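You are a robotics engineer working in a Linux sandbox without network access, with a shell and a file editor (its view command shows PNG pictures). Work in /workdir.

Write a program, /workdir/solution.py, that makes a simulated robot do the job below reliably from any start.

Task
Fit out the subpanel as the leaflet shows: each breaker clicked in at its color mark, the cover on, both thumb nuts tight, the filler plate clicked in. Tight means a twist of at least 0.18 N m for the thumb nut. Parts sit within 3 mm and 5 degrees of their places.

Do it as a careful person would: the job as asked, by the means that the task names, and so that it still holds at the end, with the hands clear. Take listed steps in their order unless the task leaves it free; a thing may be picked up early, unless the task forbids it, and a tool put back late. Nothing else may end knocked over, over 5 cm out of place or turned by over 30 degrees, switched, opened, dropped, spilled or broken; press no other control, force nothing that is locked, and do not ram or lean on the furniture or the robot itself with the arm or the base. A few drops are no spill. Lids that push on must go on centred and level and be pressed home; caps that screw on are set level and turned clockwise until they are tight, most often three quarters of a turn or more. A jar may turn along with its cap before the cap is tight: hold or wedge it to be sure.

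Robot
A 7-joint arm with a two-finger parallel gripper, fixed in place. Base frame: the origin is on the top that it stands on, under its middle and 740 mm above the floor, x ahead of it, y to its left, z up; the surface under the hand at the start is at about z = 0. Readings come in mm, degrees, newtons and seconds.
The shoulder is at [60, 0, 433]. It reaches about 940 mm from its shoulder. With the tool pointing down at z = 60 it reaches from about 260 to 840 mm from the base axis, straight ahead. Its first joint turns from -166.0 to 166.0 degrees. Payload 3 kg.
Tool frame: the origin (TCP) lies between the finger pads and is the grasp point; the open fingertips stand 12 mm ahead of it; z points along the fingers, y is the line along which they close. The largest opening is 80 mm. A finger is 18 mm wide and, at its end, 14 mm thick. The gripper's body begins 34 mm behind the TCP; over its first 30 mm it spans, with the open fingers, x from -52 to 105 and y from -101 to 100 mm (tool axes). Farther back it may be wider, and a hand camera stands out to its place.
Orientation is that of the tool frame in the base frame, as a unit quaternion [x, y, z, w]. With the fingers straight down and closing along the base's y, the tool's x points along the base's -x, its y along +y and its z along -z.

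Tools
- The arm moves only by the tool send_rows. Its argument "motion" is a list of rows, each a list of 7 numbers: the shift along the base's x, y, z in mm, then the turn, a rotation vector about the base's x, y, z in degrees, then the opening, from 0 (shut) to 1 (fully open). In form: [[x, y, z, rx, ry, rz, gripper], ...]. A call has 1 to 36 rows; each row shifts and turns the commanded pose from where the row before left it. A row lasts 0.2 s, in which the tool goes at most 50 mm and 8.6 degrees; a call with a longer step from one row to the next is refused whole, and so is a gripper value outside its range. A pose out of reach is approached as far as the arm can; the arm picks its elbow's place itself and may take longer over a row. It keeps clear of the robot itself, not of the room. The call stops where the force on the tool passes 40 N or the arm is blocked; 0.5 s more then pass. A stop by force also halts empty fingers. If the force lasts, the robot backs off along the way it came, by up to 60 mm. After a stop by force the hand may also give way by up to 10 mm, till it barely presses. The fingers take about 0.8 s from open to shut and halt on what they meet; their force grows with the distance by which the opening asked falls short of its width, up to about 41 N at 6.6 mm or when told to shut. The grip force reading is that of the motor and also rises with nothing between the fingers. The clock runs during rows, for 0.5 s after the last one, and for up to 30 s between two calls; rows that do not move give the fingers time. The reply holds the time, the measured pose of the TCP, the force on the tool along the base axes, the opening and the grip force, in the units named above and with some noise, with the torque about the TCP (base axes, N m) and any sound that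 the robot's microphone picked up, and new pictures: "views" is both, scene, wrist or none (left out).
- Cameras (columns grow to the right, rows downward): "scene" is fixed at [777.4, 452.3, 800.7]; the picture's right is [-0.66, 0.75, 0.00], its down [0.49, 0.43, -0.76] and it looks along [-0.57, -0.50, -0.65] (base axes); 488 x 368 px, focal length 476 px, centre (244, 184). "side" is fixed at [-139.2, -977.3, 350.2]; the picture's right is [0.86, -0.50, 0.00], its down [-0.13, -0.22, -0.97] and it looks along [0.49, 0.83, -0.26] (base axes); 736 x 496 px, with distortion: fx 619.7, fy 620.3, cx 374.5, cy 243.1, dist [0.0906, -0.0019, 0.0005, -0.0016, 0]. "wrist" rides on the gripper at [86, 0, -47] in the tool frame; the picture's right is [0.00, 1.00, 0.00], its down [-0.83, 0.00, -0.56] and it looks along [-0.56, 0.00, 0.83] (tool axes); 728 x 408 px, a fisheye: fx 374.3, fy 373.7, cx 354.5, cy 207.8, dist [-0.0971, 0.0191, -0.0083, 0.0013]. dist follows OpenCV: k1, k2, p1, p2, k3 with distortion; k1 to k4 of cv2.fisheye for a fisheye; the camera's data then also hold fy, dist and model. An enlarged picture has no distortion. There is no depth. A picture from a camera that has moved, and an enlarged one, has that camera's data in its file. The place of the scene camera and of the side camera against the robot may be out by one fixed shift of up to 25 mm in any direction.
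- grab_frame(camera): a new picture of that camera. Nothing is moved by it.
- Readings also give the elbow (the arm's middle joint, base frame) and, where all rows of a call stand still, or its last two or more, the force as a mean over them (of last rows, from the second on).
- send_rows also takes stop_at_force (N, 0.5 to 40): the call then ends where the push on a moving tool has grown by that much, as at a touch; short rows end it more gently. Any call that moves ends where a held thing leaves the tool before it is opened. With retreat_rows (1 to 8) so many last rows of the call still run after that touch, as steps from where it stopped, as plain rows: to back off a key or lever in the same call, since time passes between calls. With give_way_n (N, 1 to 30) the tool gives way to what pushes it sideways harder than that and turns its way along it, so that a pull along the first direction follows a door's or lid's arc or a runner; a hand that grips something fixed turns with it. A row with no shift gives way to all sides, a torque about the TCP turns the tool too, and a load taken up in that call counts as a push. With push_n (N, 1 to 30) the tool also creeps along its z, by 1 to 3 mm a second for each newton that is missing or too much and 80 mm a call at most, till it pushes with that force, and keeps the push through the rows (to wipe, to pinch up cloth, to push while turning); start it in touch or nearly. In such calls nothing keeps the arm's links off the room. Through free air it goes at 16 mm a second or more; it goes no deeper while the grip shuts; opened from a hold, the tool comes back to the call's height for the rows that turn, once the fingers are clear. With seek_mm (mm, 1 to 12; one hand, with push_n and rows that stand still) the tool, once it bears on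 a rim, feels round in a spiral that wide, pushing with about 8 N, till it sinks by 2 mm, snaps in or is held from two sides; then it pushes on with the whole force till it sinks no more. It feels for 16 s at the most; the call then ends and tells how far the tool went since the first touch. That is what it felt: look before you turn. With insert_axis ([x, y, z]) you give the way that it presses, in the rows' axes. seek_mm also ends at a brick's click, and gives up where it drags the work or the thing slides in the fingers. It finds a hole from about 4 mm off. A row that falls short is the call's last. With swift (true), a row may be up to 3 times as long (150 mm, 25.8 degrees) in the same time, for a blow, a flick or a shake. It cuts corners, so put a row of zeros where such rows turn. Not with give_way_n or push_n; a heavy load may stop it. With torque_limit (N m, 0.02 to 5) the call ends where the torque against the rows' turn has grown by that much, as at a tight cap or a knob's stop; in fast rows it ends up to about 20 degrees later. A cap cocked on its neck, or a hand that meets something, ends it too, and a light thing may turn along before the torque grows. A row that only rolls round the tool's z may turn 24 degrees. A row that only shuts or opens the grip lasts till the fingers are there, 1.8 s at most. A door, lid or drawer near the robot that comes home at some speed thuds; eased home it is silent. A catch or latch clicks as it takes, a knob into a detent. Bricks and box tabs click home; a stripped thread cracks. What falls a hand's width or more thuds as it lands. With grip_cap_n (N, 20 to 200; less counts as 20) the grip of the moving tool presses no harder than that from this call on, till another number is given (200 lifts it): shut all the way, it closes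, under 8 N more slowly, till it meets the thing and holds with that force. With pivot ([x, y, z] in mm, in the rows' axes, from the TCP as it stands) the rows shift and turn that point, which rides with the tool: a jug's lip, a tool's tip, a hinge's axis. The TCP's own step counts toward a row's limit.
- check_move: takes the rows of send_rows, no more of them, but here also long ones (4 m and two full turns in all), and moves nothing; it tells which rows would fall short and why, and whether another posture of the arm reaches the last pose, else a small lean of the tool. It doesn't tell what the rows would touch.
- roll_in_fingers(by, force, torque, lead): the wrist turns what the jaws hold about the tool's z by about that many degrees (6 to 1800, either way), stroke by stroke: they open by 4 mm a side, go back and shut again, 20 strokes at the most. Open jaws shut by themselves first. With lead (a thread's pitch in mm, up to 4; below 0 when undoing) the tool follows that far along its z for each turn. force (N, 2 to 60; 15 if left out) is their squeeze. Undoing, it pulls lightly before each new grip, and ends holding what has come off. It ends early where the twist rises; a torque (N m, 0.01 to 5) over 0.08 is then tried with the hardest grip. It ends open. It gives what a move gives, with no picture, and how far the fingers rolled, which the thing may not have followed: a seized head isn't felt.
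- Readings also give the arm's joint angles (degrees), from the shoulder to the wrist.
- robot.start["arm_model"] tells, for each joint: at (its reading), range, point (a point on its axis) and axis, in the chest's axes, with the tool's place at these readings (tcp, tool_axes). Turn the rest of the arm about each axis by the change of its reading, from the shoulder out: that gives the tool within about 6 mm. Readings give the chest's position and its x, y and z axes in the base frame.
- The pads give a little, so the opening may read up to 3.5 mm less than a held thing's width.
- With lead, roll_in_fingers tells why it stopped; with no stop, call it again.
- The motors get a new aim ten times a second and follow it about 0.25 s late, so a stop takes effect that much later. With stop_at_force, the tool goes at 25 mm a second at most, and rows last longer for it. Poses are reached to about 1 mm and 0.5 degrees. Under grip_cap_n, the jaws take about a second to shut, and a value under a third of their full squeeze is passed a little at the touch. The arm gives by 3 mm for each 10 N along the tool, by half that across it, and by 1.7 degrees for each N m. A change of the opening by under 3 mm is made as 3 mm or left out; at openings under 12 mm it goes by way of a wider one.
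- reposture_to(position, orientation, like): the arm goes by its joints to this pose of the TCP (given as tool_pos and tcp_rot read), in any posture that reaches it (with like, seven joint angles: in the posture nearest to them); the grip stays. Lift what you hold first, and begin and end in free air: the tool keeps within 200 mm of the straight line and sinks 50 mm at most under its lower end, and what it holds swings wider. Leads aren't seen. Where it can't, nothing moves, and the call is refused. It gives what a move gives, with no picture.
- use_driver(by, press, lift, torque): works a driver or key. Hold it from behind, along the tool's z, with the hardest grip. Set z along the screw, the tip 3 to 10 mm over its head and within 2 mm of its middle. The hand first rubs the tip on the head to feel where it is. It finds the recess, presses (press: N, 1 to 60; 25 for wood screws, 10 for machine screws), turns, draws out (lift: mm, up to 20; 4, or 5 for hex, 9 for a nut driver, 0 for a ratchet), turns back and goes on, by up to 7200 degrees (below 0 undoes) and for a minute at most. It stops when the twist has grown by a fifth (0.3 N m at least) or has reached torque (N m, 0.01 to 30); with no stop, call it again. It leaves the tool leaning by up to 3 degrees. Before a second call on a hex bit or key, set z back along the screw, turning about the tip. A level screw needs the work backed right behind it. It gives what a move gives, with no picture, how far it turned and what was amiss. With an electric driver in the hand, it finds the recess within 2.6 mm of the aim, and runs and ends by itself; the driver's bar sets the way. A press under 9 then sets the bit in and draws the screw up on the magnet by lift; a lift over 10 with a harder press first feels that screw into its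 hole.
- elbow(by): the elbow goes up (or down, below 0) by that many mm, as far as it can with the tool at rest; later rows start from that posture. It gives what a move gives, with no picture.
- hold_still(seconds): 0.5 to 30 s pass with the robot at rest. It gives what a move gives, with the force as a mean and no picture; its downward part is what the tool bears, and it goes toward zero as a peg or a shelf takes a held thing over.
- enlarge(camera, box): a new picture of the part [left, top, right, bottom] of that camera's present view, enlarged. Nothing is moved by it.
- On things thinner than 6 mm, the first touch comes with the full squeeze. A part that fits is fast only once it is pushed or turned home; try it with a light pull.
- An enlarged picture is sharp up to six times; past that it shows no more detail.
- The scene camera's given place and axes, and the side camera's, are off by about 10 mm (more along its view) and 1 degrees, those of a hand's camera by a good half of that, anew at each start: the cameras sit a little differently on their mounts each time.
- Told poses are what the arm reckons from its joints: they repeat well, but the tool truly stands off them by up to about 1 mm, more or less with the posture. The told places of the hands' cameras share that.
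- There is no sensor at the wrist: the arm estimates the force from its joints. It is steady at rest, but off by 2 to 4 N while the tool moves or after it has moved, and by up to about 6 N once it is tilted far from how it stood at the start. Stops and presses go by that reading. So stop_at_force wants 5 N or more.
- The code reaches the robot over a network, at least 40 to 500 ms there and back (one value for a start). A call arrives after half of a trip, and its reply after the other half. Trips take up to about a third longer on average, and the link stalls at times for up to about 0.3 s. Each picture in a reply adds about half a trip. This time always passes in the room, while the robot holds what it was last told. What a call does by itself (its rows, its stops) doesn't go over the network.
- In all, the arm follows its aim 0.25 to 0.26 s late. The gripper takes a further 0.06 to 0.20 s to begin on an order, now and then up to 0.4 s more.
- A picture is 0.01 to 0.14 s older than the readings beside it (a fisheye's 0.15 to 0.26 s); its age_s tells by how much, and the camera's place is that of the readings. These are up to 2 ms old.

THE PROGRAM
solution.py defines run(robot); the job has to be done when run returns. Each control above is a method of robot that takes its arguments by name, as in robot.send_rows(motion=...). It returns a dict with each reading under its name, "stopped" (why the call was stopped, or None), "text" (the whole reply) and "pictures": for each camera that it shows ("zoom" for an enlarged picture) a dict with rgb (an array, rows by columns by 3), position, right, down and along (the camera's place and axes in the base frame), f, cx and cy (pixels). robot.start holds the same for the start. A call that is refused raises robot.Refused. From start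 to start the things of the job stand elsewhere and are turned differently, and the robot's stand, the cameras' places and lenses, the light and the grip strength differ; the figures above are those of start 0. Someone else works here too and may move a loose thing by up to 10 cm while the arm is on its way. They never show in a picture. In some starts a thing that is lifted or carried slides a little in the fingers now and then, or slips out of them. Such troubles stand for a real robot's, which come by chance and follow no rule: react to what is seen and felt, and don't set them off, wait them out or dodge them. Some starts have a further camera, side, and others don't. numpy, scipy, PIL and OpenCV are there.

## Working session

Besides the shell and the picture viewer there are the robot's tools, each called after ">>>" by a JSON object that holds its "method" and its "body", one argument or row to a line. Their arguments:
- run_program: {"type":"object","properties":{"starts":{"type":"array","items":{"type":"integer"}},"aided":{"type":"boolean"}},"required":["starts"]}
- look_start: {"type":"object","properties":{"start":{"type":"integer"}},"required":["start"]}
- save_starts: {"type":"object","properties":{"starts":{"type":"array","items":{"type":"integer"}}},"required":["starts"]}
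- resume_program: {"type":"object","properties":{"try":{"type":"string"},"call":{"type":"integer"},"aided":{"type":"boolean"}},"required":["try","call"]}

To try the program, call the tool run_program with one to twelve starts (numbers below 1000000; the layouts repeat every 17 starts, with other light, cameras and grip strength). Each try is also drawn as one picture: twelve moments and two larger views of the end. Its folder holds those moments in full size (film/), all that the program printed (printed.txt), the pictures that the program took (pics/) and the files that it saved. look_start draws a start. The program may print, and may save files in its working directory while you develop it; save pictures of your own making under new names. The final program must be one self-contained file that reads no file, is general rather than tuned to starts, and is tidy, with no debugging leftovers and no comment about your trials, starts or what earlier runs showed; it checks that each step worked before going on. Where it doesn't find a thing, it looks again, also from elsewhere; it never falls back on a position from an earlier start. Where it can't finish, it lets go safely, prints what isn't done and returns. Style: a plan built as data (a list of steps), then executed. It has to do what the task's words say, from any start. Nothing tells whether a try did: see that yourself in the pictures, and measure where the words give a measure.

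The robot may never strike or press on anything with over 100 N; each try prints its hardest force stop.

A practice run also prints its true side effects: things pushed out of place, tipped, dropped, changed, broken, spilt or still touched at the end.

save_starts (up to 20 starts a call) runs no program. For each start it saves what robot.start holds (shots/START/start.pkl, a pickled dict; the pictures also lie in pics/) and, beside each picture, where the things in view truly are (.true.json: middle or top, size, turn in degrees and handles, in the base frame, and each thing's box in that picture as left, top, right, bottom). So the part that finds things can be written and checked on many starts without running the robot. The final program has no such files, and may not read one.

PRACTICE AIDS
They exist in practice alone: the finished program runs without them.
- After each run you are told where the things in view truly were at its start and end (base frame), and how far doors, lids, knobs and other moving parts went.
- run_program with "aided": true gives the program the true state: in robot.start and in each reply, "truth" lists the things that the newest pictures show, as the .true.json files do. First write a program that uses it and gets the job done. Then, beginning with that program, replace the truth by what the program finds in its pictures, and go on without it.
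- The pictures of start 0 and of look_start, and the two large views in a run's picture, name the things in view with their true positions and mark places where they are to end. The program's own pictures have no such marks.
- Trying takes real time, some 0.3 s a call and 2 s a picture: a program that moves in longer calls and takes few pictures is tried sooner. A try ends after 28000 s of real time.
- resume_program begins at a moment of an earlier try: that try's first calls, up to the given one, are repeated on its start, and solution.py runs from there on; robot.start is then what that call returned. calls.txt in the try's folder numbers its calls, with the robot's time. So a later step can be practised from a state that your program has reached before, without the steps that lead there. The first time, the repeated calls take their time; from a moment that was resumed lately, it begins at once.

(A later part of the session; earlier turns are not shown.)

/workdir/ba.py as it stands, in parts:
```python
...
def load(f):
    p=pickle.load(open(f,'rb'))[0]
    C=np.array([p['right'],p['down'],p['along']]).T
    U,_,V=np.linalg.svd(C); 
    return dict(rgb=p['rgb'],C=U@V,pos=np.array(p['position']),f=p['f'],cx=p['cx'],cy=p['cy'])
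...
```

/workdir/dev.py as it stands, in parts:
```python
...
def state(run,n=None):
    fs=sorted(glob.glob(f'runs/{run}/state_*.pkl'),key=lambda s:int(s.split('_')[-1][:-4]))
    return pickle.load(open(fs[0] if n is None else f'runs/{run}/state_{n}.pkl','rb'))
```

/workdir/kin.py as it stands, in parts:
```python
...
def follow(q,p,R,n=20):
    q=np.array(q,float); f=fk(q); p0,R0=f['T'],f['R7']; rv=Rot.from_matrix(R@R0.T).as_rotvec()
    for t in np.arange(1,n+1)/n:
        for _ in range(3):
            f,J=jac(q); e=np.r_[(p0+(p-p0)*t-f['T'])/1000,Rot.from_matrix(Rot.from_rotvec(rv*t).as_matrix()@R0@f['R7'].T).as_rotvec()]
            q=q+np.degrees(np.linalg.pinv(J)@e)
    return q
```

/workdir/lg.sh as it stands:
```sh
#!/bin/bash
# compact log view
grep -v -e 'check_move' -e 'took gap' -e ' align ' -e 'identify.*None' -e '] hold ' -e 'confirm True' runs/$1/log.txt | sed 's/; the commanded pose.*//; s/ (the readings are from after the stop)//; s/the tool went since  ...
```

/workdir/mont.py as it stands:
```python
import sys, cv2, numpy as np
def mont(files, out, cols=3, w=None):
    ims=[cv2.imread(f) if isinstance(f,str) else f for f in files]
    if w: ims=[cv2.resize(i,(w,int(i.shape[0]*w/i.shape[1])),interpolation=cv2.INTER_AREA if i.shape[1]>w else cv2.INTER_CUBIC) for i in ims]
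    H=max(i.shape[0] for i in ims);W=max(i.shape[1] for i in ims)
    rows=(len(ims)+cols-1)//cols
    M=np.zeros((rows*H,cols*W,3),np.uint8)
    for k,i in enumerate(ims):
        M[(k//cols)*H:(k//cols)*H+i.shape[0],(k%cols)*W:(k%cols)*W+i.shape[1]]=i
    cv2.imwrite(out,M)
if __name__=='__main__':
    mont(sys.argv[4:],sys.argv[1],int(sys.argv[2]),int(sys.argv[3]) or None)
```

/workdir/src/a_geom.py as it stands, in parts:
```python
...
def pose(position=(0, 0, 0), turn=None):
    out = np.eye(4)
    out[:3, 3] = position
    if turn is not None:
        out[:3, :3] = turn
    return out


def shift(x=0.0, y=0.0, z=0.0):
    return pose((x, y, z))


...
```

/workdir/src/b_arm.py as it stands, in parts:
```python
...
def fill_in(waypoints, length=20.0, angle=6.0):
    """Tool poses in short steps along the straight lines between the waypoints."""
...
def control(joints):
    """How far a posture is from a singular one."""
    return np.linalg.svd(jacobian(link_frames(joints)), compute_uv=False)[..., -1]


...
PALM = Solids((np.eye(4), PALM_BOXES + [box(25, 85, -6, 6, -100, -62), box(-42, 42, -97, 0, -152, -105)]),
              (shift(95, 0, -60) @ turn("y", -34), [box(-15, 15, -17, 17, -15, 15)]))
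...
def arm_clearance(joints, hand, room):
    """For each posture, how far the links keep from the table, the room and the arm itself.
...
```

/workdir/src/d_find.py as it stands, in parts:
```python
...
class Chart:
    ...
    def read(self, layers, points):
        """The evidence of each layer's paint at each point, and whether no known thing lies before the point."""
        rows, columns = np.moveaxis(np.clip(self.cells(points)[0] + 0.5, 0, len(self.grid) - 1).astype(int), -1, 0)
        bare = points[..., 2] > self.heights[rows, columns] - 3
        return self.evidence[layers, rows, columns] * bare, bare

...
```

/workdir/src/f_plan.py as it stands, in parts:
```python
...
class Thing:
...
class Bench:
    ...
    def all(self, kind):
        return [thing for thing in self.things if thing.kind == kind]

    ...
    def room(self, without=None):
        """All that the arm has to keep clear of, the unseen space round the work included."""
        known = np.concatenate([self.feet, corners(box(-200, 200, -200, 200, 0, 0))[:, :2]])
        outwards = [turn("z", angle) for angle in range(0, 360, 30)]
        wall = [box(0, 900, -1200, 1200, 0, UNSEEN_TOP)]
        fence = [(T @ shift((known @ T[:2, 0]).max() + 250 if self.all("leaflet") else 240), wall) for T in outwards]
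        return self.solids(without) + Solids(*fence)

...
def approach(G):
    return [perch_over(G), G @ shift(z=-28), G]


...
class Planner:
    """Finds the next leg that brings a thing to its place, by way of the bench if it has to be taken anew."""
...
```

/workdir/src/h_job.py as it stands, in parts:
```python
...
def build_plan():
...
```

```bash
cd /workdir; sed -n 1115,1122p runs/032_start5015/calls.txt | cut -c1-400; ls runs/032_start5015/film; ls runs/032_start5015/pics | sed -n '990,1030p' | tr '\n' ' '; cat pics.py; cat dev.py | head -80
```

```text
1115 2433.6 s send_rows
1116 2434.6 s send_rows
1117 2435.4 s send_rows
1118 2438.5 s send_rows
1119 2440.2 s send_rows
1120 2442.2 s send_rows
1121 2442.3 s enlarge
1122 2443.2 s send_rows
00_0s.png
01_87s.png
02_191s.png
03_377s.png
04_731s.png
05_1012s.png
06_1533s.png
07_2108s.png
08_2735s.png
09_3193s.png
10_3738s.png
11_4202s.png
815_zoom.png 816_zoom.json 816_zoom.png 817_zoom.json 817_zoom.png 818_zoom.json 818_zoom.png 820_zoom.json 820_zoom.png 821_zoom.json 821_zoom.png 822_zoom.json 822_zoom.png 823_zoom.json 823_zoom.png 824_zoom.json 824_zoom.png 825_zoom.json 825_zoom.png 828_wrist.json 828_wrist.png 829_zoom.json 829_zoom.png 830_zoom.json 830_zoom.png 831_zoom.json 831_zoom.png 834_wrist.json 834_wrist.png 835_zoom.json 835_zoom.png 836_zoom.json 836_zoom.png 837_zoom.json 837_zoom.png 838_zoom.json 838_zoom.png 839_zoom.json 839_zoom.png 840_zoom.json 840_zoom.png """pics.py run [first last [cols [width]]]: list or show a run's pictures with the tool's place"""
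exec(open('dev.py').read())
run=sys.argv[1]
fs=sorted((f for f in glob.glob(f'runs/{run}/pics/*.png') if '/000_' not in f),key=lambda f:int(f.split('/')[-1].split('_')[0]))
calls=[l.split() for l in open(f'runs/{run}/calls.txt')]
pc=[c for c in calls if c[3] in('grab_frame','enlarge')]
info=[]; full=None
for k,(f,c) in enumerate(zip(fs,pc),1):
    p=json.load(open(f[:-3]+'json')); info.append((k,c[0],c[1],f,np.round(p['position']).astype(int).tolist()))
if len(sys.argv)==2:
    print(' | '.join(f'{k}:#{n} {float(t):.0f}s {"W" if "wrist" in f else ""}{p}' for k,n,t,f,p in info))
else:
    ks=[int(x) for x in sys.argv[2].split(',')] if ',' in sys.argv[2] else range(*map(int,sys.argv[2].split(':')))
    cols,w=int(sys.argv[3]),int(sys.argv[4]); ims=[]
    for k in ks:
        _,n,t,f,p=info[k-1]; im=cv2.imread(f); im=(255*(im/255.)**.7).astype(np.uint8); s=w/max(im.shape[:2]); im=cv2.resize(im,None,fx=s,fy=s,interpolation=cv2.INTER_AREA)
        o=np.zeros((w,w,3),np.uint8); o[:im.shape[0],:im.shape[1]]=im[:w,:w]; cv2.putText(o,f'{k} #{n} {float(t):.0f}s',(3,14),0,.5,(0,255,255),1); ims.append(o)
    ims+=[ims[0]*0]*(-len(ims)%cols)
    cv2.imwrite('pics.png',np.vstack([np.hstack(ims[i:i+cols]) for i in range(0,len(ims),cols)]))
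import sys,glob,pickle,time,json
for f in ('a_geom','b_arm','c_view','c_shapes','d_find','e_hand','f_plan','g_look','h_job'): exec(open(f'src/{f}.py').read())
from mont import mont
np.set_printoptions(suppress=True,precision=2,linewidth=170)
KIND={'fif':'blue breaker','twe':'red breaker','dou':'green breaker','gro':'yellow breaker','fil':'filler plate','thu':'thumb nut'}
def draw(view,items,w=None):
    im=(255*(view.rgb[:,:,::-1]/255.)**.75).astype(np.uint8).copy()
    for shape,T in items:
        P,_=edge_points(shape,2.); ok=~rays_blocked(apply(inv(T),view.eye),P,shape.boxes)
        for u in view.project(apply(T,P[ok])): cv2.circle(im,(int(round(u[0]*8)),int(round(u[1]*8))),8,(0,255,0),-1,cv2.LINE_AA,3)
    return im if w is None else cv2.resize(im,(w,w*im.shape[0]//im.shape[1]),interpolation=cv2.INTER_AREA)
def runpic(run,k,mount=np.eye(4),screens=()):
    fs=sorted(f for f in glob.glob(f'runs/{run}/pics/*.png') if '000_' not in f)
    f=fs[k-1]; p=json.load(open(f[:-3]+'json')); p['rgb']=cv2.imread(f)[:,:,::-1].copy()
    return View(p,mount,screens)
def state(run,n=None):
    fs=sorted(glob.glob(f'runs/{run}/state_*.pkl'),key=lambda s:int(s.split('_')[-1][:-4]))
    return pickle.load(open(fs[0] if n is None else f'runs/{run}/state_{n}.pkl','rb'))
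```

View /workdir/runs/032_start5015/film.png

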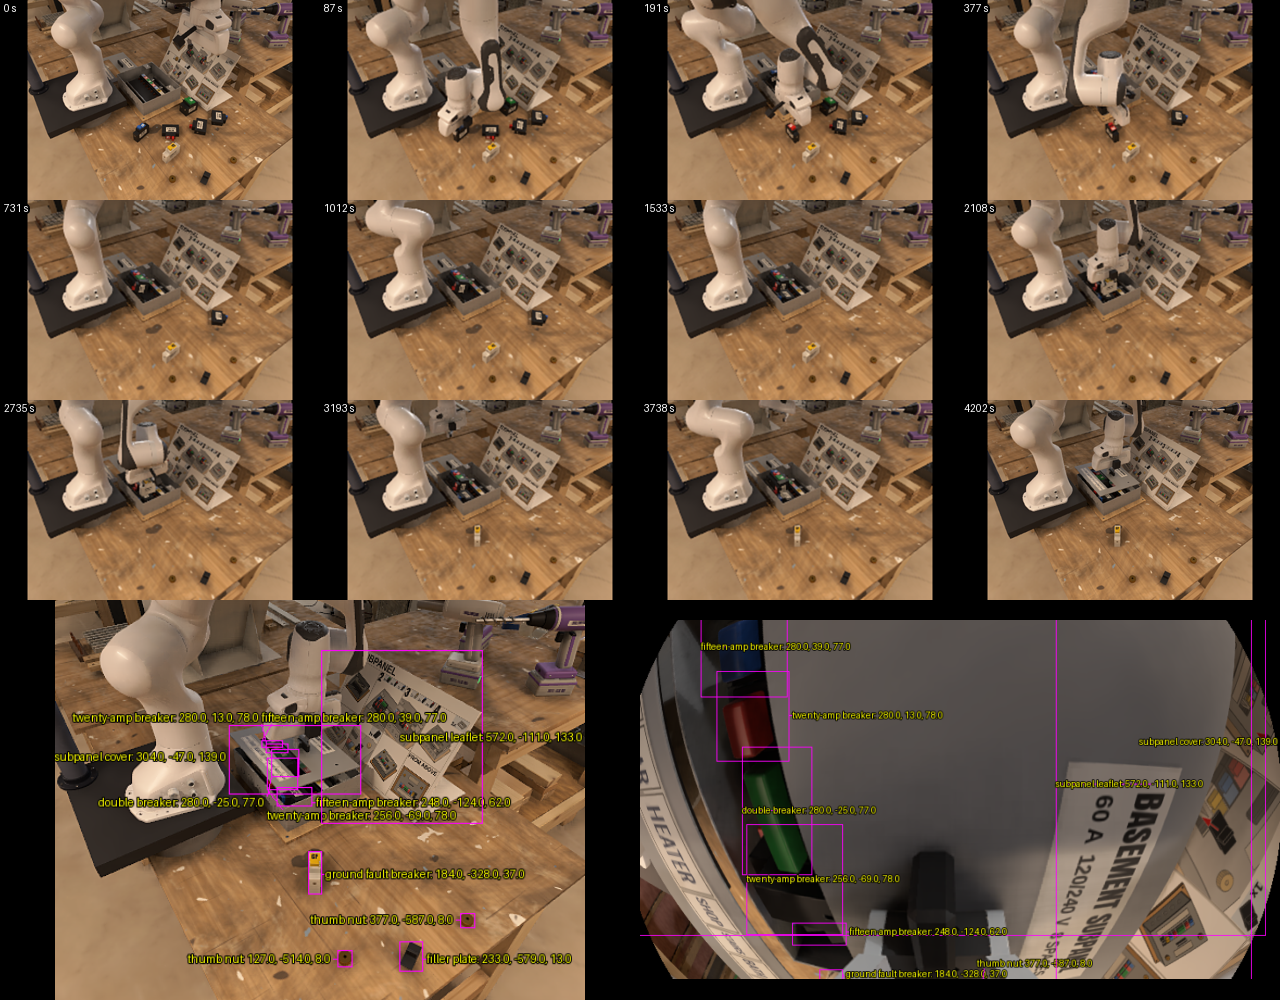

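```bash
cd /workdir; cat > t19.py <<'E'
exec(open('dev.py').read())
st=state('032_start5015',1093)
b=Bench(); b.things=[Thing(*t) for t in st['things']]; b.feet=st['firm']; b.ground=st['ground']
y=b.all('yellow breaker')[0]
plan=build_plan(); step=plan[5]
P=b.all('panel')[0].pose
for banned in ([],):
    pl=Planner(b,y,[P@p for p in step.places],np.zeros(3),banned)
    leg=pl.leg(0); print(leg.posture,leg.cost)
    G=y.pose@leg.grip.hold
    poses=np.concatenate([fill_in(approach(G),30,9),fill_in([G,*leg.way,shift(z=80)@leg.goal@leg.grip.hold,leg.goal@leg.grip.hold],15,5)[1:]])
    path=follow(leg.posture,poses)[0]
    for q,T in zip(path,poses): print(T[:3,3].round(),q.round(1),control(q).round(3),arm_clearance(q[None],PALM,b.room(y)).round())
E
python3 t19.py; python3 -c "
import cv2
im=cv2.imread('runs/032_start5015/film/08_2735s.png'); print(im.shape); cv2.imwrite('pics.png',cv2.resize(im,None,fx=2,fy=2))"; python3 -c "
import pickle; s=pickle.load(open('shots/0/start.pkl','rb')); print(s['arm_model'])"
```

```text
[ -57.93   28.57  -17.28  132.96 -156.91  -21.13  -64.  ] 38.4438439662552
[ 178. -323.  135.] [ -57.9   28.6  -17.3  133.  -156.9  -21.1  -64. ] 0.154 [153.]
[ 178. -323.  114.] [ -60.7   31.6  -14.7  132.2 -155.4  -18.7  -65.8] 0.154 [150.]
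[ 178. -323.   92.] [ -63.2   34.7  -12.3  131.2 -154.3  -16.3  -67.3] 0.154 [146.]
[ 178. -323.   64.] [ -66.3   38.9   -9.3  129.5 -153.3  -13.3  -68.7] 0.157 [128.]
[ 178. -323.   79.] [ -64.6   36.7  -11.   130.4 -153.6  -14.9  -68.2] 0.155 [138.]
[ 178. -323.   94.] [ -62.9   34.5  -12.6  131.2 -154.1  -16.5  -67.5] 0.154 [148.]
[ 178. -323.  108.] [ -61.2   32.4  -14.4  132.  -154.7  -18.1  -66.7] 0.153 [150.]
[ 178. -323.  123.] [ -59.3   30.3  -16.2  132.6 -155.5  -19.7  -65.7] 0.152 [152.]
[ 178. -323.  137.] [ -57.3   28.2  -18.   133.2 -156.4  -21.4  -64.5] 0.152 [154.]
[ 178. -323.  152.] [ -55.3   26.2  -19.9  133.6 -157.6  -23.2  -63.2] 0.151 [154.]
[ 186. -316.  154.] [ -52.8   25.6  -20.9  134.6 -156.8  -23.   -60. ] 0.146 [152.]
[ 194. -308.  155.] [ -50.2   25.1  -21.9  135.5 -156.   -22.8  -56.7] 0.141 [150.]
[ 202. -300.  156.] [ -47.6   24.6  -22.9  136.4 -155.2  -22.7  -53.3] 0.136 [149.]
[ 209. -292.  158.] [ -45.    24.   -24.   137.4 -154.5  -22.5  -50.1] 0.131 [147.]
[ 216. -283.  159.] [ -42.4   23.4  -25.   138.3 -153.8  -22.4  -46.7] 0.126 [145.]
[ 223. -275.  161.] [ -39.7   22.9  -26.1  139.2 -153.1  -22.3  -43.3] 0.122 [144.]
[ 229. -266.  162.] [ -37.    22.4  -27.2  140.1 -152.5  -22.1  -40. ] 0.117 [142.]
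[ 235. -258.  163.] [ -34.3   21.8  -28.3  141.  -151.9  -21.9  -36.5] 0.113 [140.]
[ 241. -249.  165.] [ -31.5   21.3  -29.5  141.9 -151.3  -21.9  -33. ] 0.109 [138.]
[ 246. -240.  166.] [ -28.8   20.7  -30.6  142.8 -150.8  -21.7  -29.5] 0.104 [137.]
[ 251. -231.  168.] [ -26.    20.2  -31.8  143.7 -150.4  -21.6  -26. ] 0.1 [135.]
[ 256. -222.  169.] [ -23.1   19.7  -33.   144.5 -149.9  -21.5  -22.3] 0.097 [133.]
[ 261. -208.  169.] [ -19.5   19.1  -34.4  145.9 -149.   -21.   -17.4] 0.091 [130.]
[ 267. -194.  169.] [ -15.8   18.6  -35.8  147.2 -148.   -20.5  -12.4] 0.085 [128.]
[ 271. -180.  169.] [ -12.2   18.   -37.1  148.5 -147.   -20.    -7.5] 0.08 [125.]
[ 274. -167.  169.] [  -8.4   17.5  -38.5  149.8 -146.   -19.5   -2.5] 0.075 [122.]
[ 277. -153.  169.] [  -4.7   16.9  -40.   151.1 -145.1  -19.     2.4] 0.07 [111.]
[ 279. -139.  169.] [  -0.9   16.3  -41.4  152.4 -144.2  -18.6    7.4] 0.066 [98.]
[ 279. -126.  169.] [   2.8   15.7  -42.9  153.7 -143.3  -18.    12.3] 0.061 [85.]
[ 280. -113.  169.] [   6.6   15.2  -44.5  155.  -142.4  -17.6   17.3] 0.057 [75.]
[ 280. -113.  177.] [  10.6   14.4  -47.8  154.6 -145.2  -18.8   20.8] 0.058 [75.]
[ 280. -113.  184.] [  14.3   13.5  -50.8  154.3 -148.1  -20.    24.3] 0.058 [75.]
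[ 280. -113.  171.] [   7.8   15.2  -45.6  154.9 -142.8  -18.    17.9] 0.058 [75.]
[ 280. -113.  157.] [   0.9   16.6  -39.7  155.4 -137.8  -15.7   11.6] 0.055 [75.]
[ 280. -113.  144.] [  -7.    17.8  -33.   155.9 -133.   -13.2    5.5] 0.049 [75.]
[ 280. -113.  131.] [ -16.5   19.   -24.7  156.4 -128.9  -10.1   -0.2] 0.042 [75.]
[ 280. -113.  117.] [ -28.    20.5  -14.3  156.3 -126.8   -6.2   -4.1] 0.042 [75.]
[ 280. -113.  104.] [ -36.8   22.9   -5.9  155.4 -128.    -2.9   -3.8] 0.053 [75.]
(400, 640, 3)
{'at': [-71.7, -2.93, -0.72, 143.09, -0.05, 39.84, -72.35], 'range': [[-164.0, 164.0], [-99.0, 99.0], [-164.0, 164.0], [6.0, 174.0], [-164.0, 164.0], [-33.0, 179.0], [-209.0, 119.0]], 'point': [[60.0, 0.0, 0.0], [60.0, 0.0, 0.0], [54.9, 15.3, 315.6], [79.8, -63.2, 319.8], [173.4, -358.1, 77.9], [173.4, -358.1, 77.9], [200.1, -442.0, -29.1]], 'axis': [[0.0, 0.0, 1.0], [0.9494, 0.314, 0.0], [-0.0161, 0.0486, 0.9987], [0.9533, 0.3021, 0.0006], [0.194, -0.6107, -0.7678], [0.9531, 0.3028, 0.0], [0.0001, 0.0, -1.0]], 'slides': [False, False, False, False, False, False, False], 'tcp': [200.1, -442.0, -129.1], 'tool_axes': [[-1.0, 0.0005, -0.0001], [0.0005, 1.0, 0.0], [0.0001, 0.0, -1.0]]}
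```

View /workdir/pics.png

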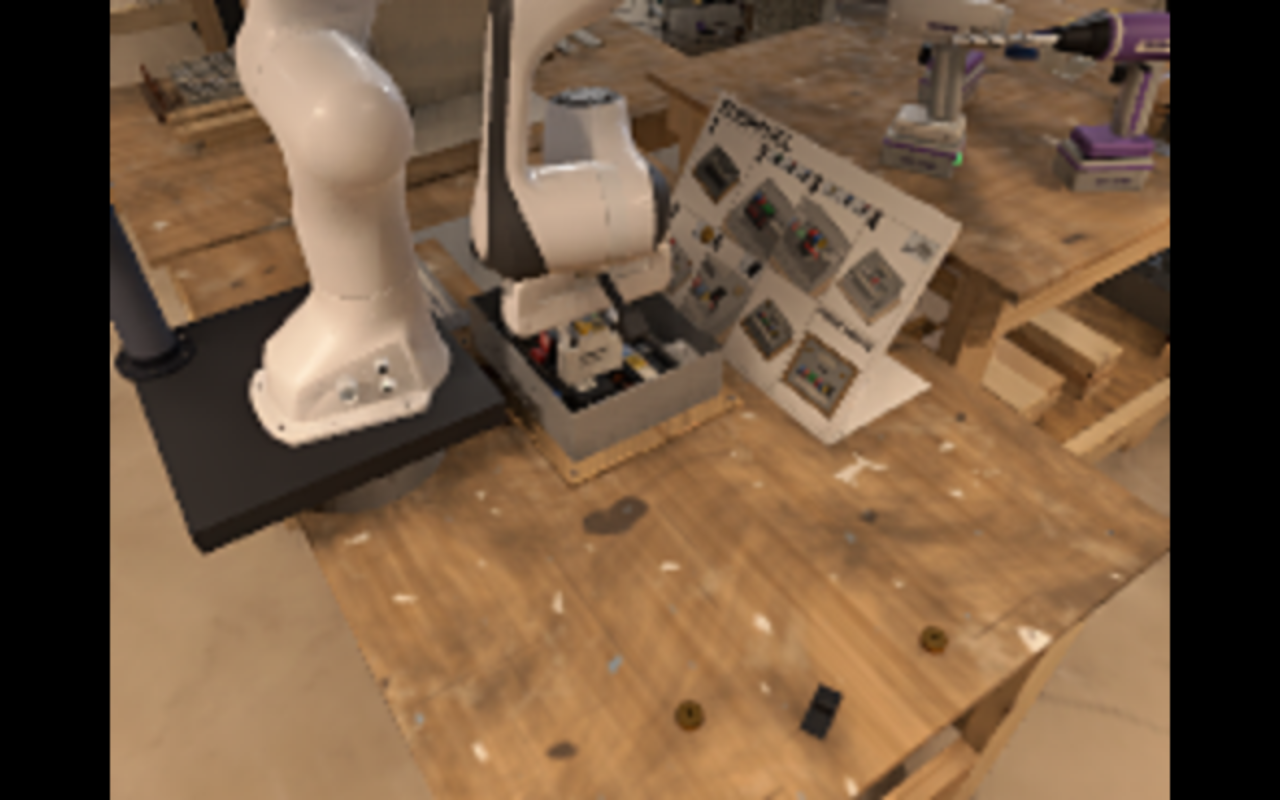

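```bash
cd /workdir; ./lg.sh 032_start5015 170 | grep -e 'rummage' | head -12; for s in 5012 5013 5014; do echo == $s; ./lg.sh 032_start$s 175 | grep -v -e identify -e ' found ' -e 'feel True' -e '] lower' -e "went:" -e 'heard: snap' -e ' roll ' -e RECOVER -e 'on purpose' | sed 's/\[ *-\?[0-9.]* *-\?[0-9.]* *-\?[0-9.]* *-\?[0-9.]* *-\?[0-9.]* *-\?[0-9.]* *-\?[0-9.]*\] [0-9.]*s$//' | awk '/DROP/{on=1} on' | awk '/TRUTH/{if(t++%2)next} {print}' | head -44; done
```

```text
[237 t412 p38] rummage [280. -77.] 180 3 [2193.81    0.2     0.2 ] [250.6 -63.   83.2] [0.08 0.93 0.36] err [-2.4  4.  -4.8]
[243 t428 p40] rummage [251. -63.] 88 2 [519.72   0.12   0.22] [217.5   1.6  64.9] [-0.44  0.27 -0.86] err [-62.5 -11.4 -13.1]
[263 t460 p46] rummage [311. -50.] 180 3 [853.15   0.08   0.23] [250.4 -67.7  77. ] [-0.29 -0.94  0.18] err [ -2.6  -0.7 -11. ]
[274 t487 p49] rummage [250. -68.] 88 3 [926.65   0.09   0.25] [248.3 -67.5  69.7] [-0.08 -0.97  0.25] err [ -4.7  -0.5 -18.3]
[586 t1165 p251] rummage [ 298. -158.] 180 3 [2884.51    0.18    0.4 ] [ 251.1 -112.9   62.7] [0.96 0.02 0.27] err [1.1 0.1 0.7]
[595 t1188 p254] rummage [ 251. -113.] 88 3 [1420.38    0.08    0.44] [ 250.6 -113.9   63. ] [ 0.96 -0.01  0.28] err [ 0.6 -0.9  1. ]
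[619 t1234 p264] rummage [311. -50.] 180 3 [1403.45    0.09    0.37] [ 250.3 -112.9   62.5] [0.97 0.02 0.25] err [0.3 0.1 0.5]
[628 t1257 p267] rummage [ 250. -113.] 88 3 [1470.06    0.09    0.46] [ 250.5 -113.8   63. ] [ 0.96 -0.01  0.28] err [ 0.5 -0.8  1. ]
[918 t1892 p470] rummage [ 244. -181.] 180 3 [12852.45     0.86     0.48] [ 213.4 -253.6   13.1] [-1.   -0.    0.02] err [ 0.4 -0.6  1.1]
[927 t1912 p473] rummage [ 213. -254.] 88 3 [12953.71     0.82     0.49] [ 213.6 -254.2   12.1] [-1.    0.   -0.01] err [ 0.6 -1.2  0.1]
[1022 t2179 p486] rummage [ 176. -324.] 180 3 [10146.32     0.67     0.45] [ 177.6 -324.1   37.4] [-0.  0.  1.] err [ 0.6 -0.1  0.4]
[1031 t2196 p489] rummage [ 178. -324.] 88 3 [10107.18     0.68     0.47] [ 177.4 -324.4   36.9] [-0. -0.  1.] err [ 0.4 -0.4 -0.1]
== 5012
DROP blue breaker at [ -80. -120.  142.] of 18 28
TRUTH 1 [('fifteen-', [286.0, -438.0, 12.0], [-66.0, -247.0, 12.0], 90), ('subpanel', [460.0, 83.0, 133.0], [112.0, 272.0, 133.0], 0)]
[103 t190 p28] rummage [ 273. -295.] 180 3 [12021.97     0.73     0.27] [ 286.9 -442.7   10.6] [ 1.    0.03 -0.02] err [ 0.9 -4.7 -1.4]
[112 t213 p31] rummage [ 287. -443.] 88 3 [12077.75     0.76     0.32] [ 285.7 -439.7   12.5] [ 1.    0.   -0.01] err [-0.3 -1.7  0.5]
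[112 t213 p31] seek blue breaker ['blue breaker'] -> [] [(([ 721., -137.,   12.]), False), (([ 286., -440.,   12.]), False)]
[112 t213 p31] LEG the blue breaker at slot 1 stage cost 32 tilt 13 w 42 [ 286. -440.   12.] -> [ 200. -375.    0.] 
[131 t256 p33] LEG the blue breaker at slot 1 final cost 47 tilt 0 w 42 [ 200. -375.   37.] -> [ 261. -221.   40.] 
      #152 ['passed its limit at 40 N
[156 t297 p35] STEP the blue breaker at slot 1 True real 870
[156 t297 p35] LEG the red breaker at slot 2 stage cost 52 tilt 13 w 42 [ 625. -262.   12.] -> [ 200. -375.    0.] 
[176 t339 p37] LEG the red breaker at slot 2 final cost 26 tilt 0 w 42 [ 200. -375.   38.] -> [ 287. -221.   40.] 
DROP red breaker at [-46. -61. 143.] of 17 20
TRUTH 3 [('twenty-a', [358.0, -126.0, 63.0], [8.0, 64.0, 63.0], 90), ('subpanel', [460.0, 83.0, 133.0], [112.0, 272.0, 133.0], 0)]
[204 t382 p41] rummage [ 301. -220.] 180 3 [1221.17    0.1     0.29] [ 494.6 -216.4   37.5] [-0.87 -0.01 -0.49] err [-51.4 -73.4  12.5]
[213 t404 p44] rummage [ 495. -216.] 88 3 [119.44   0.01   0.15] [ 468.  -235.3   44.2] [-0.18  0.4  -0.9 ] err [-78.  -92.3  19.2]
TRUTH 5 [('twenty-a', [358.0, -126.0, 63.0], [8.0, 64.0, 63.0], 90), ('subpanel', [460.0, 83.0, 133.0], [112.0, 272.0, 133.0], 0)]
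[235 t447 p52] rummage [ 350. -190.] 180 3 [3261.7     0.2     0.29] [ 358.4 -126.5   60.2] [-0.97  0.25  0.01] err [ 0.4 -0.5 -2.8]
[244 t471 p55] rummage [ 358. -126.] 88 3 [3572.66    0.22    0.5 ] [ 358.8 -126.2   64.1] [-0.97  0.26 -0.01] err [ 0.8 -0.2  1.1]
[244 t471 p55] seek red breaker ['red breaker'] -> [] [(([ 636., -160.,   12.]), False), (([ 359., -126.,   64.]), True)]
[244 t471 p55] LEG the red breaker at slot 2 stage cost 7 tilt 1 w 64 [ 359. -126.   64.] -> [ 238. -375.   12.] 
[262 t517 p56] LEG the red breaker at slot 2 stage cost 38 tilt 13 w 42 [ 200. -375.   12.] -> [ 200. -375.    0.] 
[281 t555 p58] LEG the red breaker at slot 2 final cost 41 tilt 0 w 42 [ 200. -375.   38.] -> [ 287. -221.   40.] 
[306 t602 p60] STEP the red breaker at slot 2 True real 1728
[306 t602 p60] NO LEG the green breaker at slot 3
[306 t602 p60] STEP the green breaker at slot 3 False real 1729
[306 t602 p60] STEP pressing the breakers home catches 2 -> 2
[306 t602 p60] LEG the cover final cost 26 tilt 0 w 10 [  14. -300.   12.] -> [ 350. -190.   92.] 
DROP cover at [-54. -52. 142.] of 17 21
TRUTH 7 [('subpanel', [317.0, -216.0, 115.0], [-33.0, -26.0, 115.0], 4), ('subpanel', [460.0, 83.0, 133.0], [112.0, 272.0, 133.0], 0)]
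[333 t648 p64] rummage [ 333. -183.] 258 3 [35471.44     0.26     0.16] [ 312.9 -216.9  100.8] [-0.07 -0.12  0.99] err [ -4.1  -0.9 -14.2]
[381 t747 p79] rummage [ 350. -190.] 258 3 [37501.76     0.27     0.28] [ 317.6 -216.8  112.3] [-0.08  0.    1.  ] err [ 0.6 -0.8 -2.7]
TRUTH 9 [('subpanel', [317.0, -216.0, 115.0], [-33.0, -26.0, 115.0], 4), ('subpanel', [460.0, 83.0, 133.0], [112.0, 272.0, 133.0], 0)]
[390 t768 p82] rummage [ 318. -217.] 185 3 [42698.09     0.3      0.27] [ 318.4 -216.9  113.4] [-0.09 -0.    1.  ] err [ 1.4 -0.9 -1.6]
[390 t768 p82] seek cover ['cover'] -> [] [(([ 318., -217.,  113.]), True)]
[390 t768 p82] LEG the cover final cost 27 tilt 5 w 10 [ 318. -217.  113.] -> [ 350. -190.   92.] 
[411 t817 p83] STEP the cover True real 2276
END []
== 5013
DROP blue breaker at [210. 120. 142.] of 10 24
TRUTH 1 [('double b', [568.0, 350.0, 25.0], [217.0, 90.0, 25.0], 90), ('fifteen-', [621.0, 430.0, 12.0], [270.0, 170.0, 12.0], 90), ('subpanel', [442.0, 553.0, 133.0], [91.0, 
[66 t121 p23] rummage [522. 368.] 180 3 [10999.2      0.72     0.38] [621.  430.5  15.2] [-1.    0.02  0.  ] err [-0.   0.5  3.2]
[75 t143 p26] rummage [621. 430.] 88 3 [11746.95     0.75     0.46] [621.3 429.9  13.3] [-1.    0.01 -0.02] err [ 0.3 -0.1  1.3]
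[75 t143 p26] seek blue breaker ['blue breaker'] -> [] [(([522.,  88.,  12.]), False), (([621., 430.,  12.]), False)]
[75 t143 p26] LEG the blue breaker at slot 1 stage cost 38 tilt 13 w 42 [522.  88.  12.] -> [425.  75.   0.] 
[95 t191 p28] LEG the blue breaker at slot 1 final cost 34 tilt 0 w 42 [425.  75.  37.] -> [261. 230.  40.] 
the blue breaker at slot 1: it has slid in the fingers
TRUTH 3 [('fifteen-', [427.0, 74.0, 37.0], [77.0, -186.0, 37.0], 0), ('double b', [568.0, 350.0, 25.0], [217.0, 90.0, 25.0], 90)]
[124 t239 p33] rummage [427.  74.] 180 3 [9657.57    0.68    0.38] [427.5  73.5  37.2] [0. 0. 1.] err [ 0.5 -0.5  0.2]
[133 t263 p36] rummage [428.  74.] 88 3 [10196.66     0.69     0.44] [426.7  74.6  38.7] [-0.01 -0.01  1.  ] err [-0.3  0.6  1.7]
[133 t263 p36] seek blue breaker ['blue breaker'] -> [] [(([621., 430.,  12.]), False), (([427.,  75.,  37.]), False)]
[133 t263 p36] LEG the blue breaker at slot 1 final cost 34 tilt 0 w 42 [427.  75.  37.] -> [261. 230.  40.] 
[157 t310 p38] STEP the blue breaker at slot 1 True real 921
[157 t310 p38] LEG the cover stage cost 23 tilt 22 w 10 [ 16. 304.  13.] -> [  0. 400.   0.] 
[176 t346 p40] LEG the cover final cost 20 tilt 0 w 10 [  0. 400.  12.] -> [350. 260.  92.] 
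DROP cover at [-74.  59. 142.] of 16 21
TRUTH 5 [('subpanel', [281.0, 320.0, 116.0], [-69.0, 60.0, 116.0], 7), ('double b', [568.0, 350.0, 25.0], [217.0, 90.0, 25.0], 90), ('subpanel', [442.0, 553.0, 133.0], [91.0, 
[202 t388 p44] rummage [315. 319.] 258 3 [62680.38     0.47     0.46] [281.3 320.1 117.2] [-0.04 -0.11  0.99] err [0.3 0.1 1.2]
[211 t410 p47] rummage [281. 320.] 185 3 [70026.09     0.51     0.49] [281.5 321.3 116.3] [-0.04 -0.11  0.99] err [0.5 1.3 0.3]
[211 t410 p47] seek cover ['cover'] -> [] [(([281., 321., 116.]), True)]
[211 t410 p47] LEG the cover final cost 10 tilt 7 w 10 [281. 321. 116.] -> [350. 260.  92.] 
[231 t447 p48] STEP the cover True real 1298
[231 t447 p48] LEG the left thumb nut final cost 34 tilt 0 w 25 [749. 290.   8.] -> [245. 322. 101.] 
DROP thumb nut at [-79.  73. 125.] of 24 26
TRUTH 7 [('double b', [568.0, 350.0, 25.0], [217.0, 90.0, 25.0], 90), ('thumb nu', [261.0, 328.0, 103.0], [-89.0, 68.0, 103.0], 0), ('subpanel', [442.0, 553.0, 133.0], [91.0, 
[258 t490 p52] rummage [245. 322.] 160 3 [1577.05    0.89    0.46] [261.2 328.9 103.2] [-0.  0.  1.] err [0.2 0.9 0.2]
[267 t509 p55] rummage [261. 329.] 62 3 [1502.47    0.87    0.37] [262.2 328.3 102.9] [-0.  0.  1.] err [ 1.2  0.3 -0.1]
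[267 t509 p55] seek thumb nut ['thumb nut'] -> [] [(([833., 127.,   8.]), False), (([262., 328., 103.]), True)]
[267 t509 p55] LEG the left thumb nut final cost 9 tilt 0 w 25 [262. 328. 103.] -> [245. 322. 101.] 
      #345 ['the torque grew by the amount asked
      #350 ['the torque grew by the amount asked
      #355 ['the torque grew by the amount asked
      #360 ['the torque grew by the amount asked
[364 t671 p56] STEP the left thumb nut True real 2029
[364 t671 p56] LEG the right thumb nut stage cost 54 tilt 13 w 25 [833. 127.   8.] -> [ 75. 375.   0.] 
[384 t710 p58] LEG the right thumb nut final cost 15 tilt 0 w 25 [ 75. 375.   8.] -> [455. 322. 101.] 
      #396 ['heard: thud']
DROP thumb nut at [-189.  136.  110.] of 7 20
TRUTH 9 [('double b', [568.0, 350.0, 25.0], [217.0, 90.0, 25.0], 90), ('thumb nu', [245.0, 322.0, 103.0], [-105.0, 62.0, 103.0], 0), ('thumb nu', [160.0, 541.0, 8.0], [-191.0,
[411 t751 p62] rummage [209. 399.] 160 3 [1516.97    0.89    0.25] [161.7 541.5   9.1] [ 0. -0.  1.] err [1.7 0.5 1.1]
[422 t772 p65] rummage [162. 542.] 62 3 [1570.28    0.92    0.41] [159.7 541.1   9.3] [-0. -0.  1.] err [-0.3  0.1  1.3]
[422 t772 p65] seek thumb nut ['thumb nut'] -> [] [(([160., 541.,   8.]), False)]
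[422 t772 p65] LEG the right thumb nut stage cost 17 tilt 0 w 25 [160. 541.   8.] -> [ 75. 375.   0.] 
== 5014
DROP green breaker at [-90.  54. 154.] of 26 45
TRUTH 1 [('double b', [374.0, -236.0, 92.0], [-14.0, 64.0, 92.0], 49), ('subpanel', [591.0, -297.0, 133.0], [48.0, 281.0, 133.0], 0), ('cordless', [874.0, -205.0, 286.0], [-43
[232 t418 p44] rummage [ 355. -170.] 180 3 [9724.93    0.39    0.3 ] [ 375.4 -237.2   92.3] [0.56 0.5  0.66] err [ 1.4 -1.2  0.3]
[241 t444 p47] rummage [ 375. -237.] 88 3 [9779.54    0.37    0.39] [ 374.4 -236.9   92.6] [0.55 0.51 0.66] err [ 0.4 -0.9  0.6]
[241 t444 p47] seek green breaker ['green breaker'] -> [] [(([ 374., -237.,   93.]), True)]
[241 t444 p47] LEG the green breaker at slot 3 stage cost 39 tilt 39 w 50 [ 374. -237.   93.] -> [ 132. -282.   38.] 
[260 t499 p48] LEG the green breaker at slot 3 stage cost 48 tilt 27 w 50 [ 100. -300.   38.] -> [ 100. -300.    0.] 
[279 t532 p50] LEG the green breaker at slot 3 final cost 37 tilt 0 w 42 [ 100. -300.   37.] -> [ 280. -225.   40.] 
[304 t569 p52] STEP the green breaker at slot 3 True real 1668
[304 t569 p52] LEG the red breaker at slot 5 stage cost 36 tilt 13 w 42 [  63. -417.   12.] -> [ 100. -375.    0.] 
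[323 t603 p54] LEG the red breaker at slot 5 final cost 11 tilt 0 w 42 [ 100. -375.   38.] -> [ 280. -263.   40.] 
DROP red breaker at [ 74. -89. 143.] of 9 13
TRUTH 3 [('twenty-a', [344.0, -314.0, 84.0], [64.0, 34.0, 84.0], 131), ('subpanel', [591.0, -297.0, 133.0], [48.0, 281.0, 133.0], 0)]
[351 t643 p58] rummage [ 261. -294.] 180 3 [1767.16    0.22    0.2 ] [ 314.7 -368.7   50.7] [ 0.04  0.12 -0.99] err [-29.3 -54.7 -33.3]
[360 t663 p61] rummage [ 315. -369.] 88 3 [704.09   0.08   0.18] [ 325.4 -366.4   71. ] [-0.15  0.76 -0.63] err [-18.6 -52.4 -13. ]
TRUTH 5 [('twenty-a', [344.0, -314.0, 84.0], [64.0, 34.0, 84.0], 131), ('subpanel', [591.0, -297.0, 133.0], [48.0, 281.0, 133.0], 0)]
[382 t704 p69] rummage [ 310. -250.] 180 3 [1478.2     0.1     0.35] [ 345.5 -314.8   84.9] [-0.74 -0.03 -0.67] err [ 1.5 -0.8  0.9]
[391 t727 p72] rummage [ 346. -315.] 88 3 [302.78   0.03   0.47] [ 383.  -224.5   73.4] [ 0.41 -0.59 -0.7 ] err [ 39.   89.5 -10.6]
[637 t1212 p259] seek red breaker ['red breaker'] -> ['red breaker'] []
[637 t1212 p259] NO LEG the red breaker at slot 5
[637 t1212 p259] STEP the red breaker at slot 5 False real 3656
[637 t1212 p259] LEG the blue breaker at slot 6 stage cost 32 tilt 0 w 42 [ 284. -679.   12.] -> [ 112. -425.   12.] 
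[657 t1263 p261] LEG the blue breaker at slot 6 stage cost 33 tilt 22 w 42 [  75. -425.   12.] -> [  75. -425.    0.] 
[676 t1295 p263] LEG the blue breaker at slot 6 final cost 16 tilt 0 w 42 [  75. -425.   37.] -> [ 280. -288.   40.] 
DROP blue breaker at [ 47. -43. 142.] of 18 20
TRUTH 7 [('twenty-a', [377.0, -297.0, 63.0], [47.0, 67.0, 63.0], 88), ('fifteen-', [277.0, -274.0, 82.0], [24.0, -33.0, 82.0], 21), ('subpanel', [591.0, -297.0, 133.0], [48.0,
[703 t1336 p267] rummage [ 280. -289.] 180 3 [6908.48    0.45    0.27] [ 273.4 -275.2   82.3] [ 0.36 -0.03  0.93] err [-3.6 -1.2  0.3]
[712 t1358 p270] rummage [ 273. -275.] 88 3 [6415.42    0.43    0.47] [ 277.6 -274.    82.9] [0.35 0.1  0.93] err [ 0.6 -0.   0.9]
[712 t1358 p270] seek blue breaker ['blue breaker'] -> [] [(([ 278., -274.,   83.]), True)]
[712 t1358 p270] LEG the blue breaker at slot 6 stage cost 33 tilt 14 w 42 [ 278. -274.   83.] -> [  75. -425.    0.] 
[730 t1405 p271] LEG the blue breaker at slot 6 final cost 15 tilt 0 w 42 [  75. -425.   37.] -> [ 280. -288.   40.] 
[754 t1439 p273] STEP the blue breaker at slot 6 True real 4106
[754 t1439 p273] STEP pressing the breakers home catches 4 -> 4
[754 t1439 p273] LEG the cover final cost 35 tilt 0 w 10 [257. 104.  13.] -> [ 310. -250.   92.] 
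DROP cover at [-99.  42. 142.] of 19 24
      #771 ['out of reach, approached as far as the arm can: row 4 (row 4: joint 5, 6 at its end (1 is at the shoulder); short by 20.0 mm and 0.0 degrees)']
TRUTH 9 [('subpanel', [353.0, -157.0, 119.0], [-93.0, 43.0, 119.0], 8), ('twenty-a', [377.0, -297.0, 63.0], [47.0, 67.0, 63.0], 88), ('subpanel', [591.0, -297.0, 133.0], [48.0
[781 t1483 p277] rummage [ 361. -202.] 258 3 [58837.39     0.44     0.35] [ 353.8 -158.9  120.6] [-0.01 -0.12  0.99] err [ 0.8 -1.9  1.6]
[790 t1503 p280] rummage [ 354. -159.] 185 3 [60588.37     0.43     0.35] [ 353.5 -159.   120. ] [-0.   -0.14  0.99] err [ 0.5 -2.   1. ]
[790 t1503 p280] seek cover ['cover'] -> [] [(([ 354., -159.,  120.]), True)]
[790 t1503 p280] LEG the cover final cost 10 tilt 8 w 10 [ 354. -159.  120.] -> [ 310. -250.   92.] 
[810 t1537 p281] STEP the cover True real 4323
END []
```

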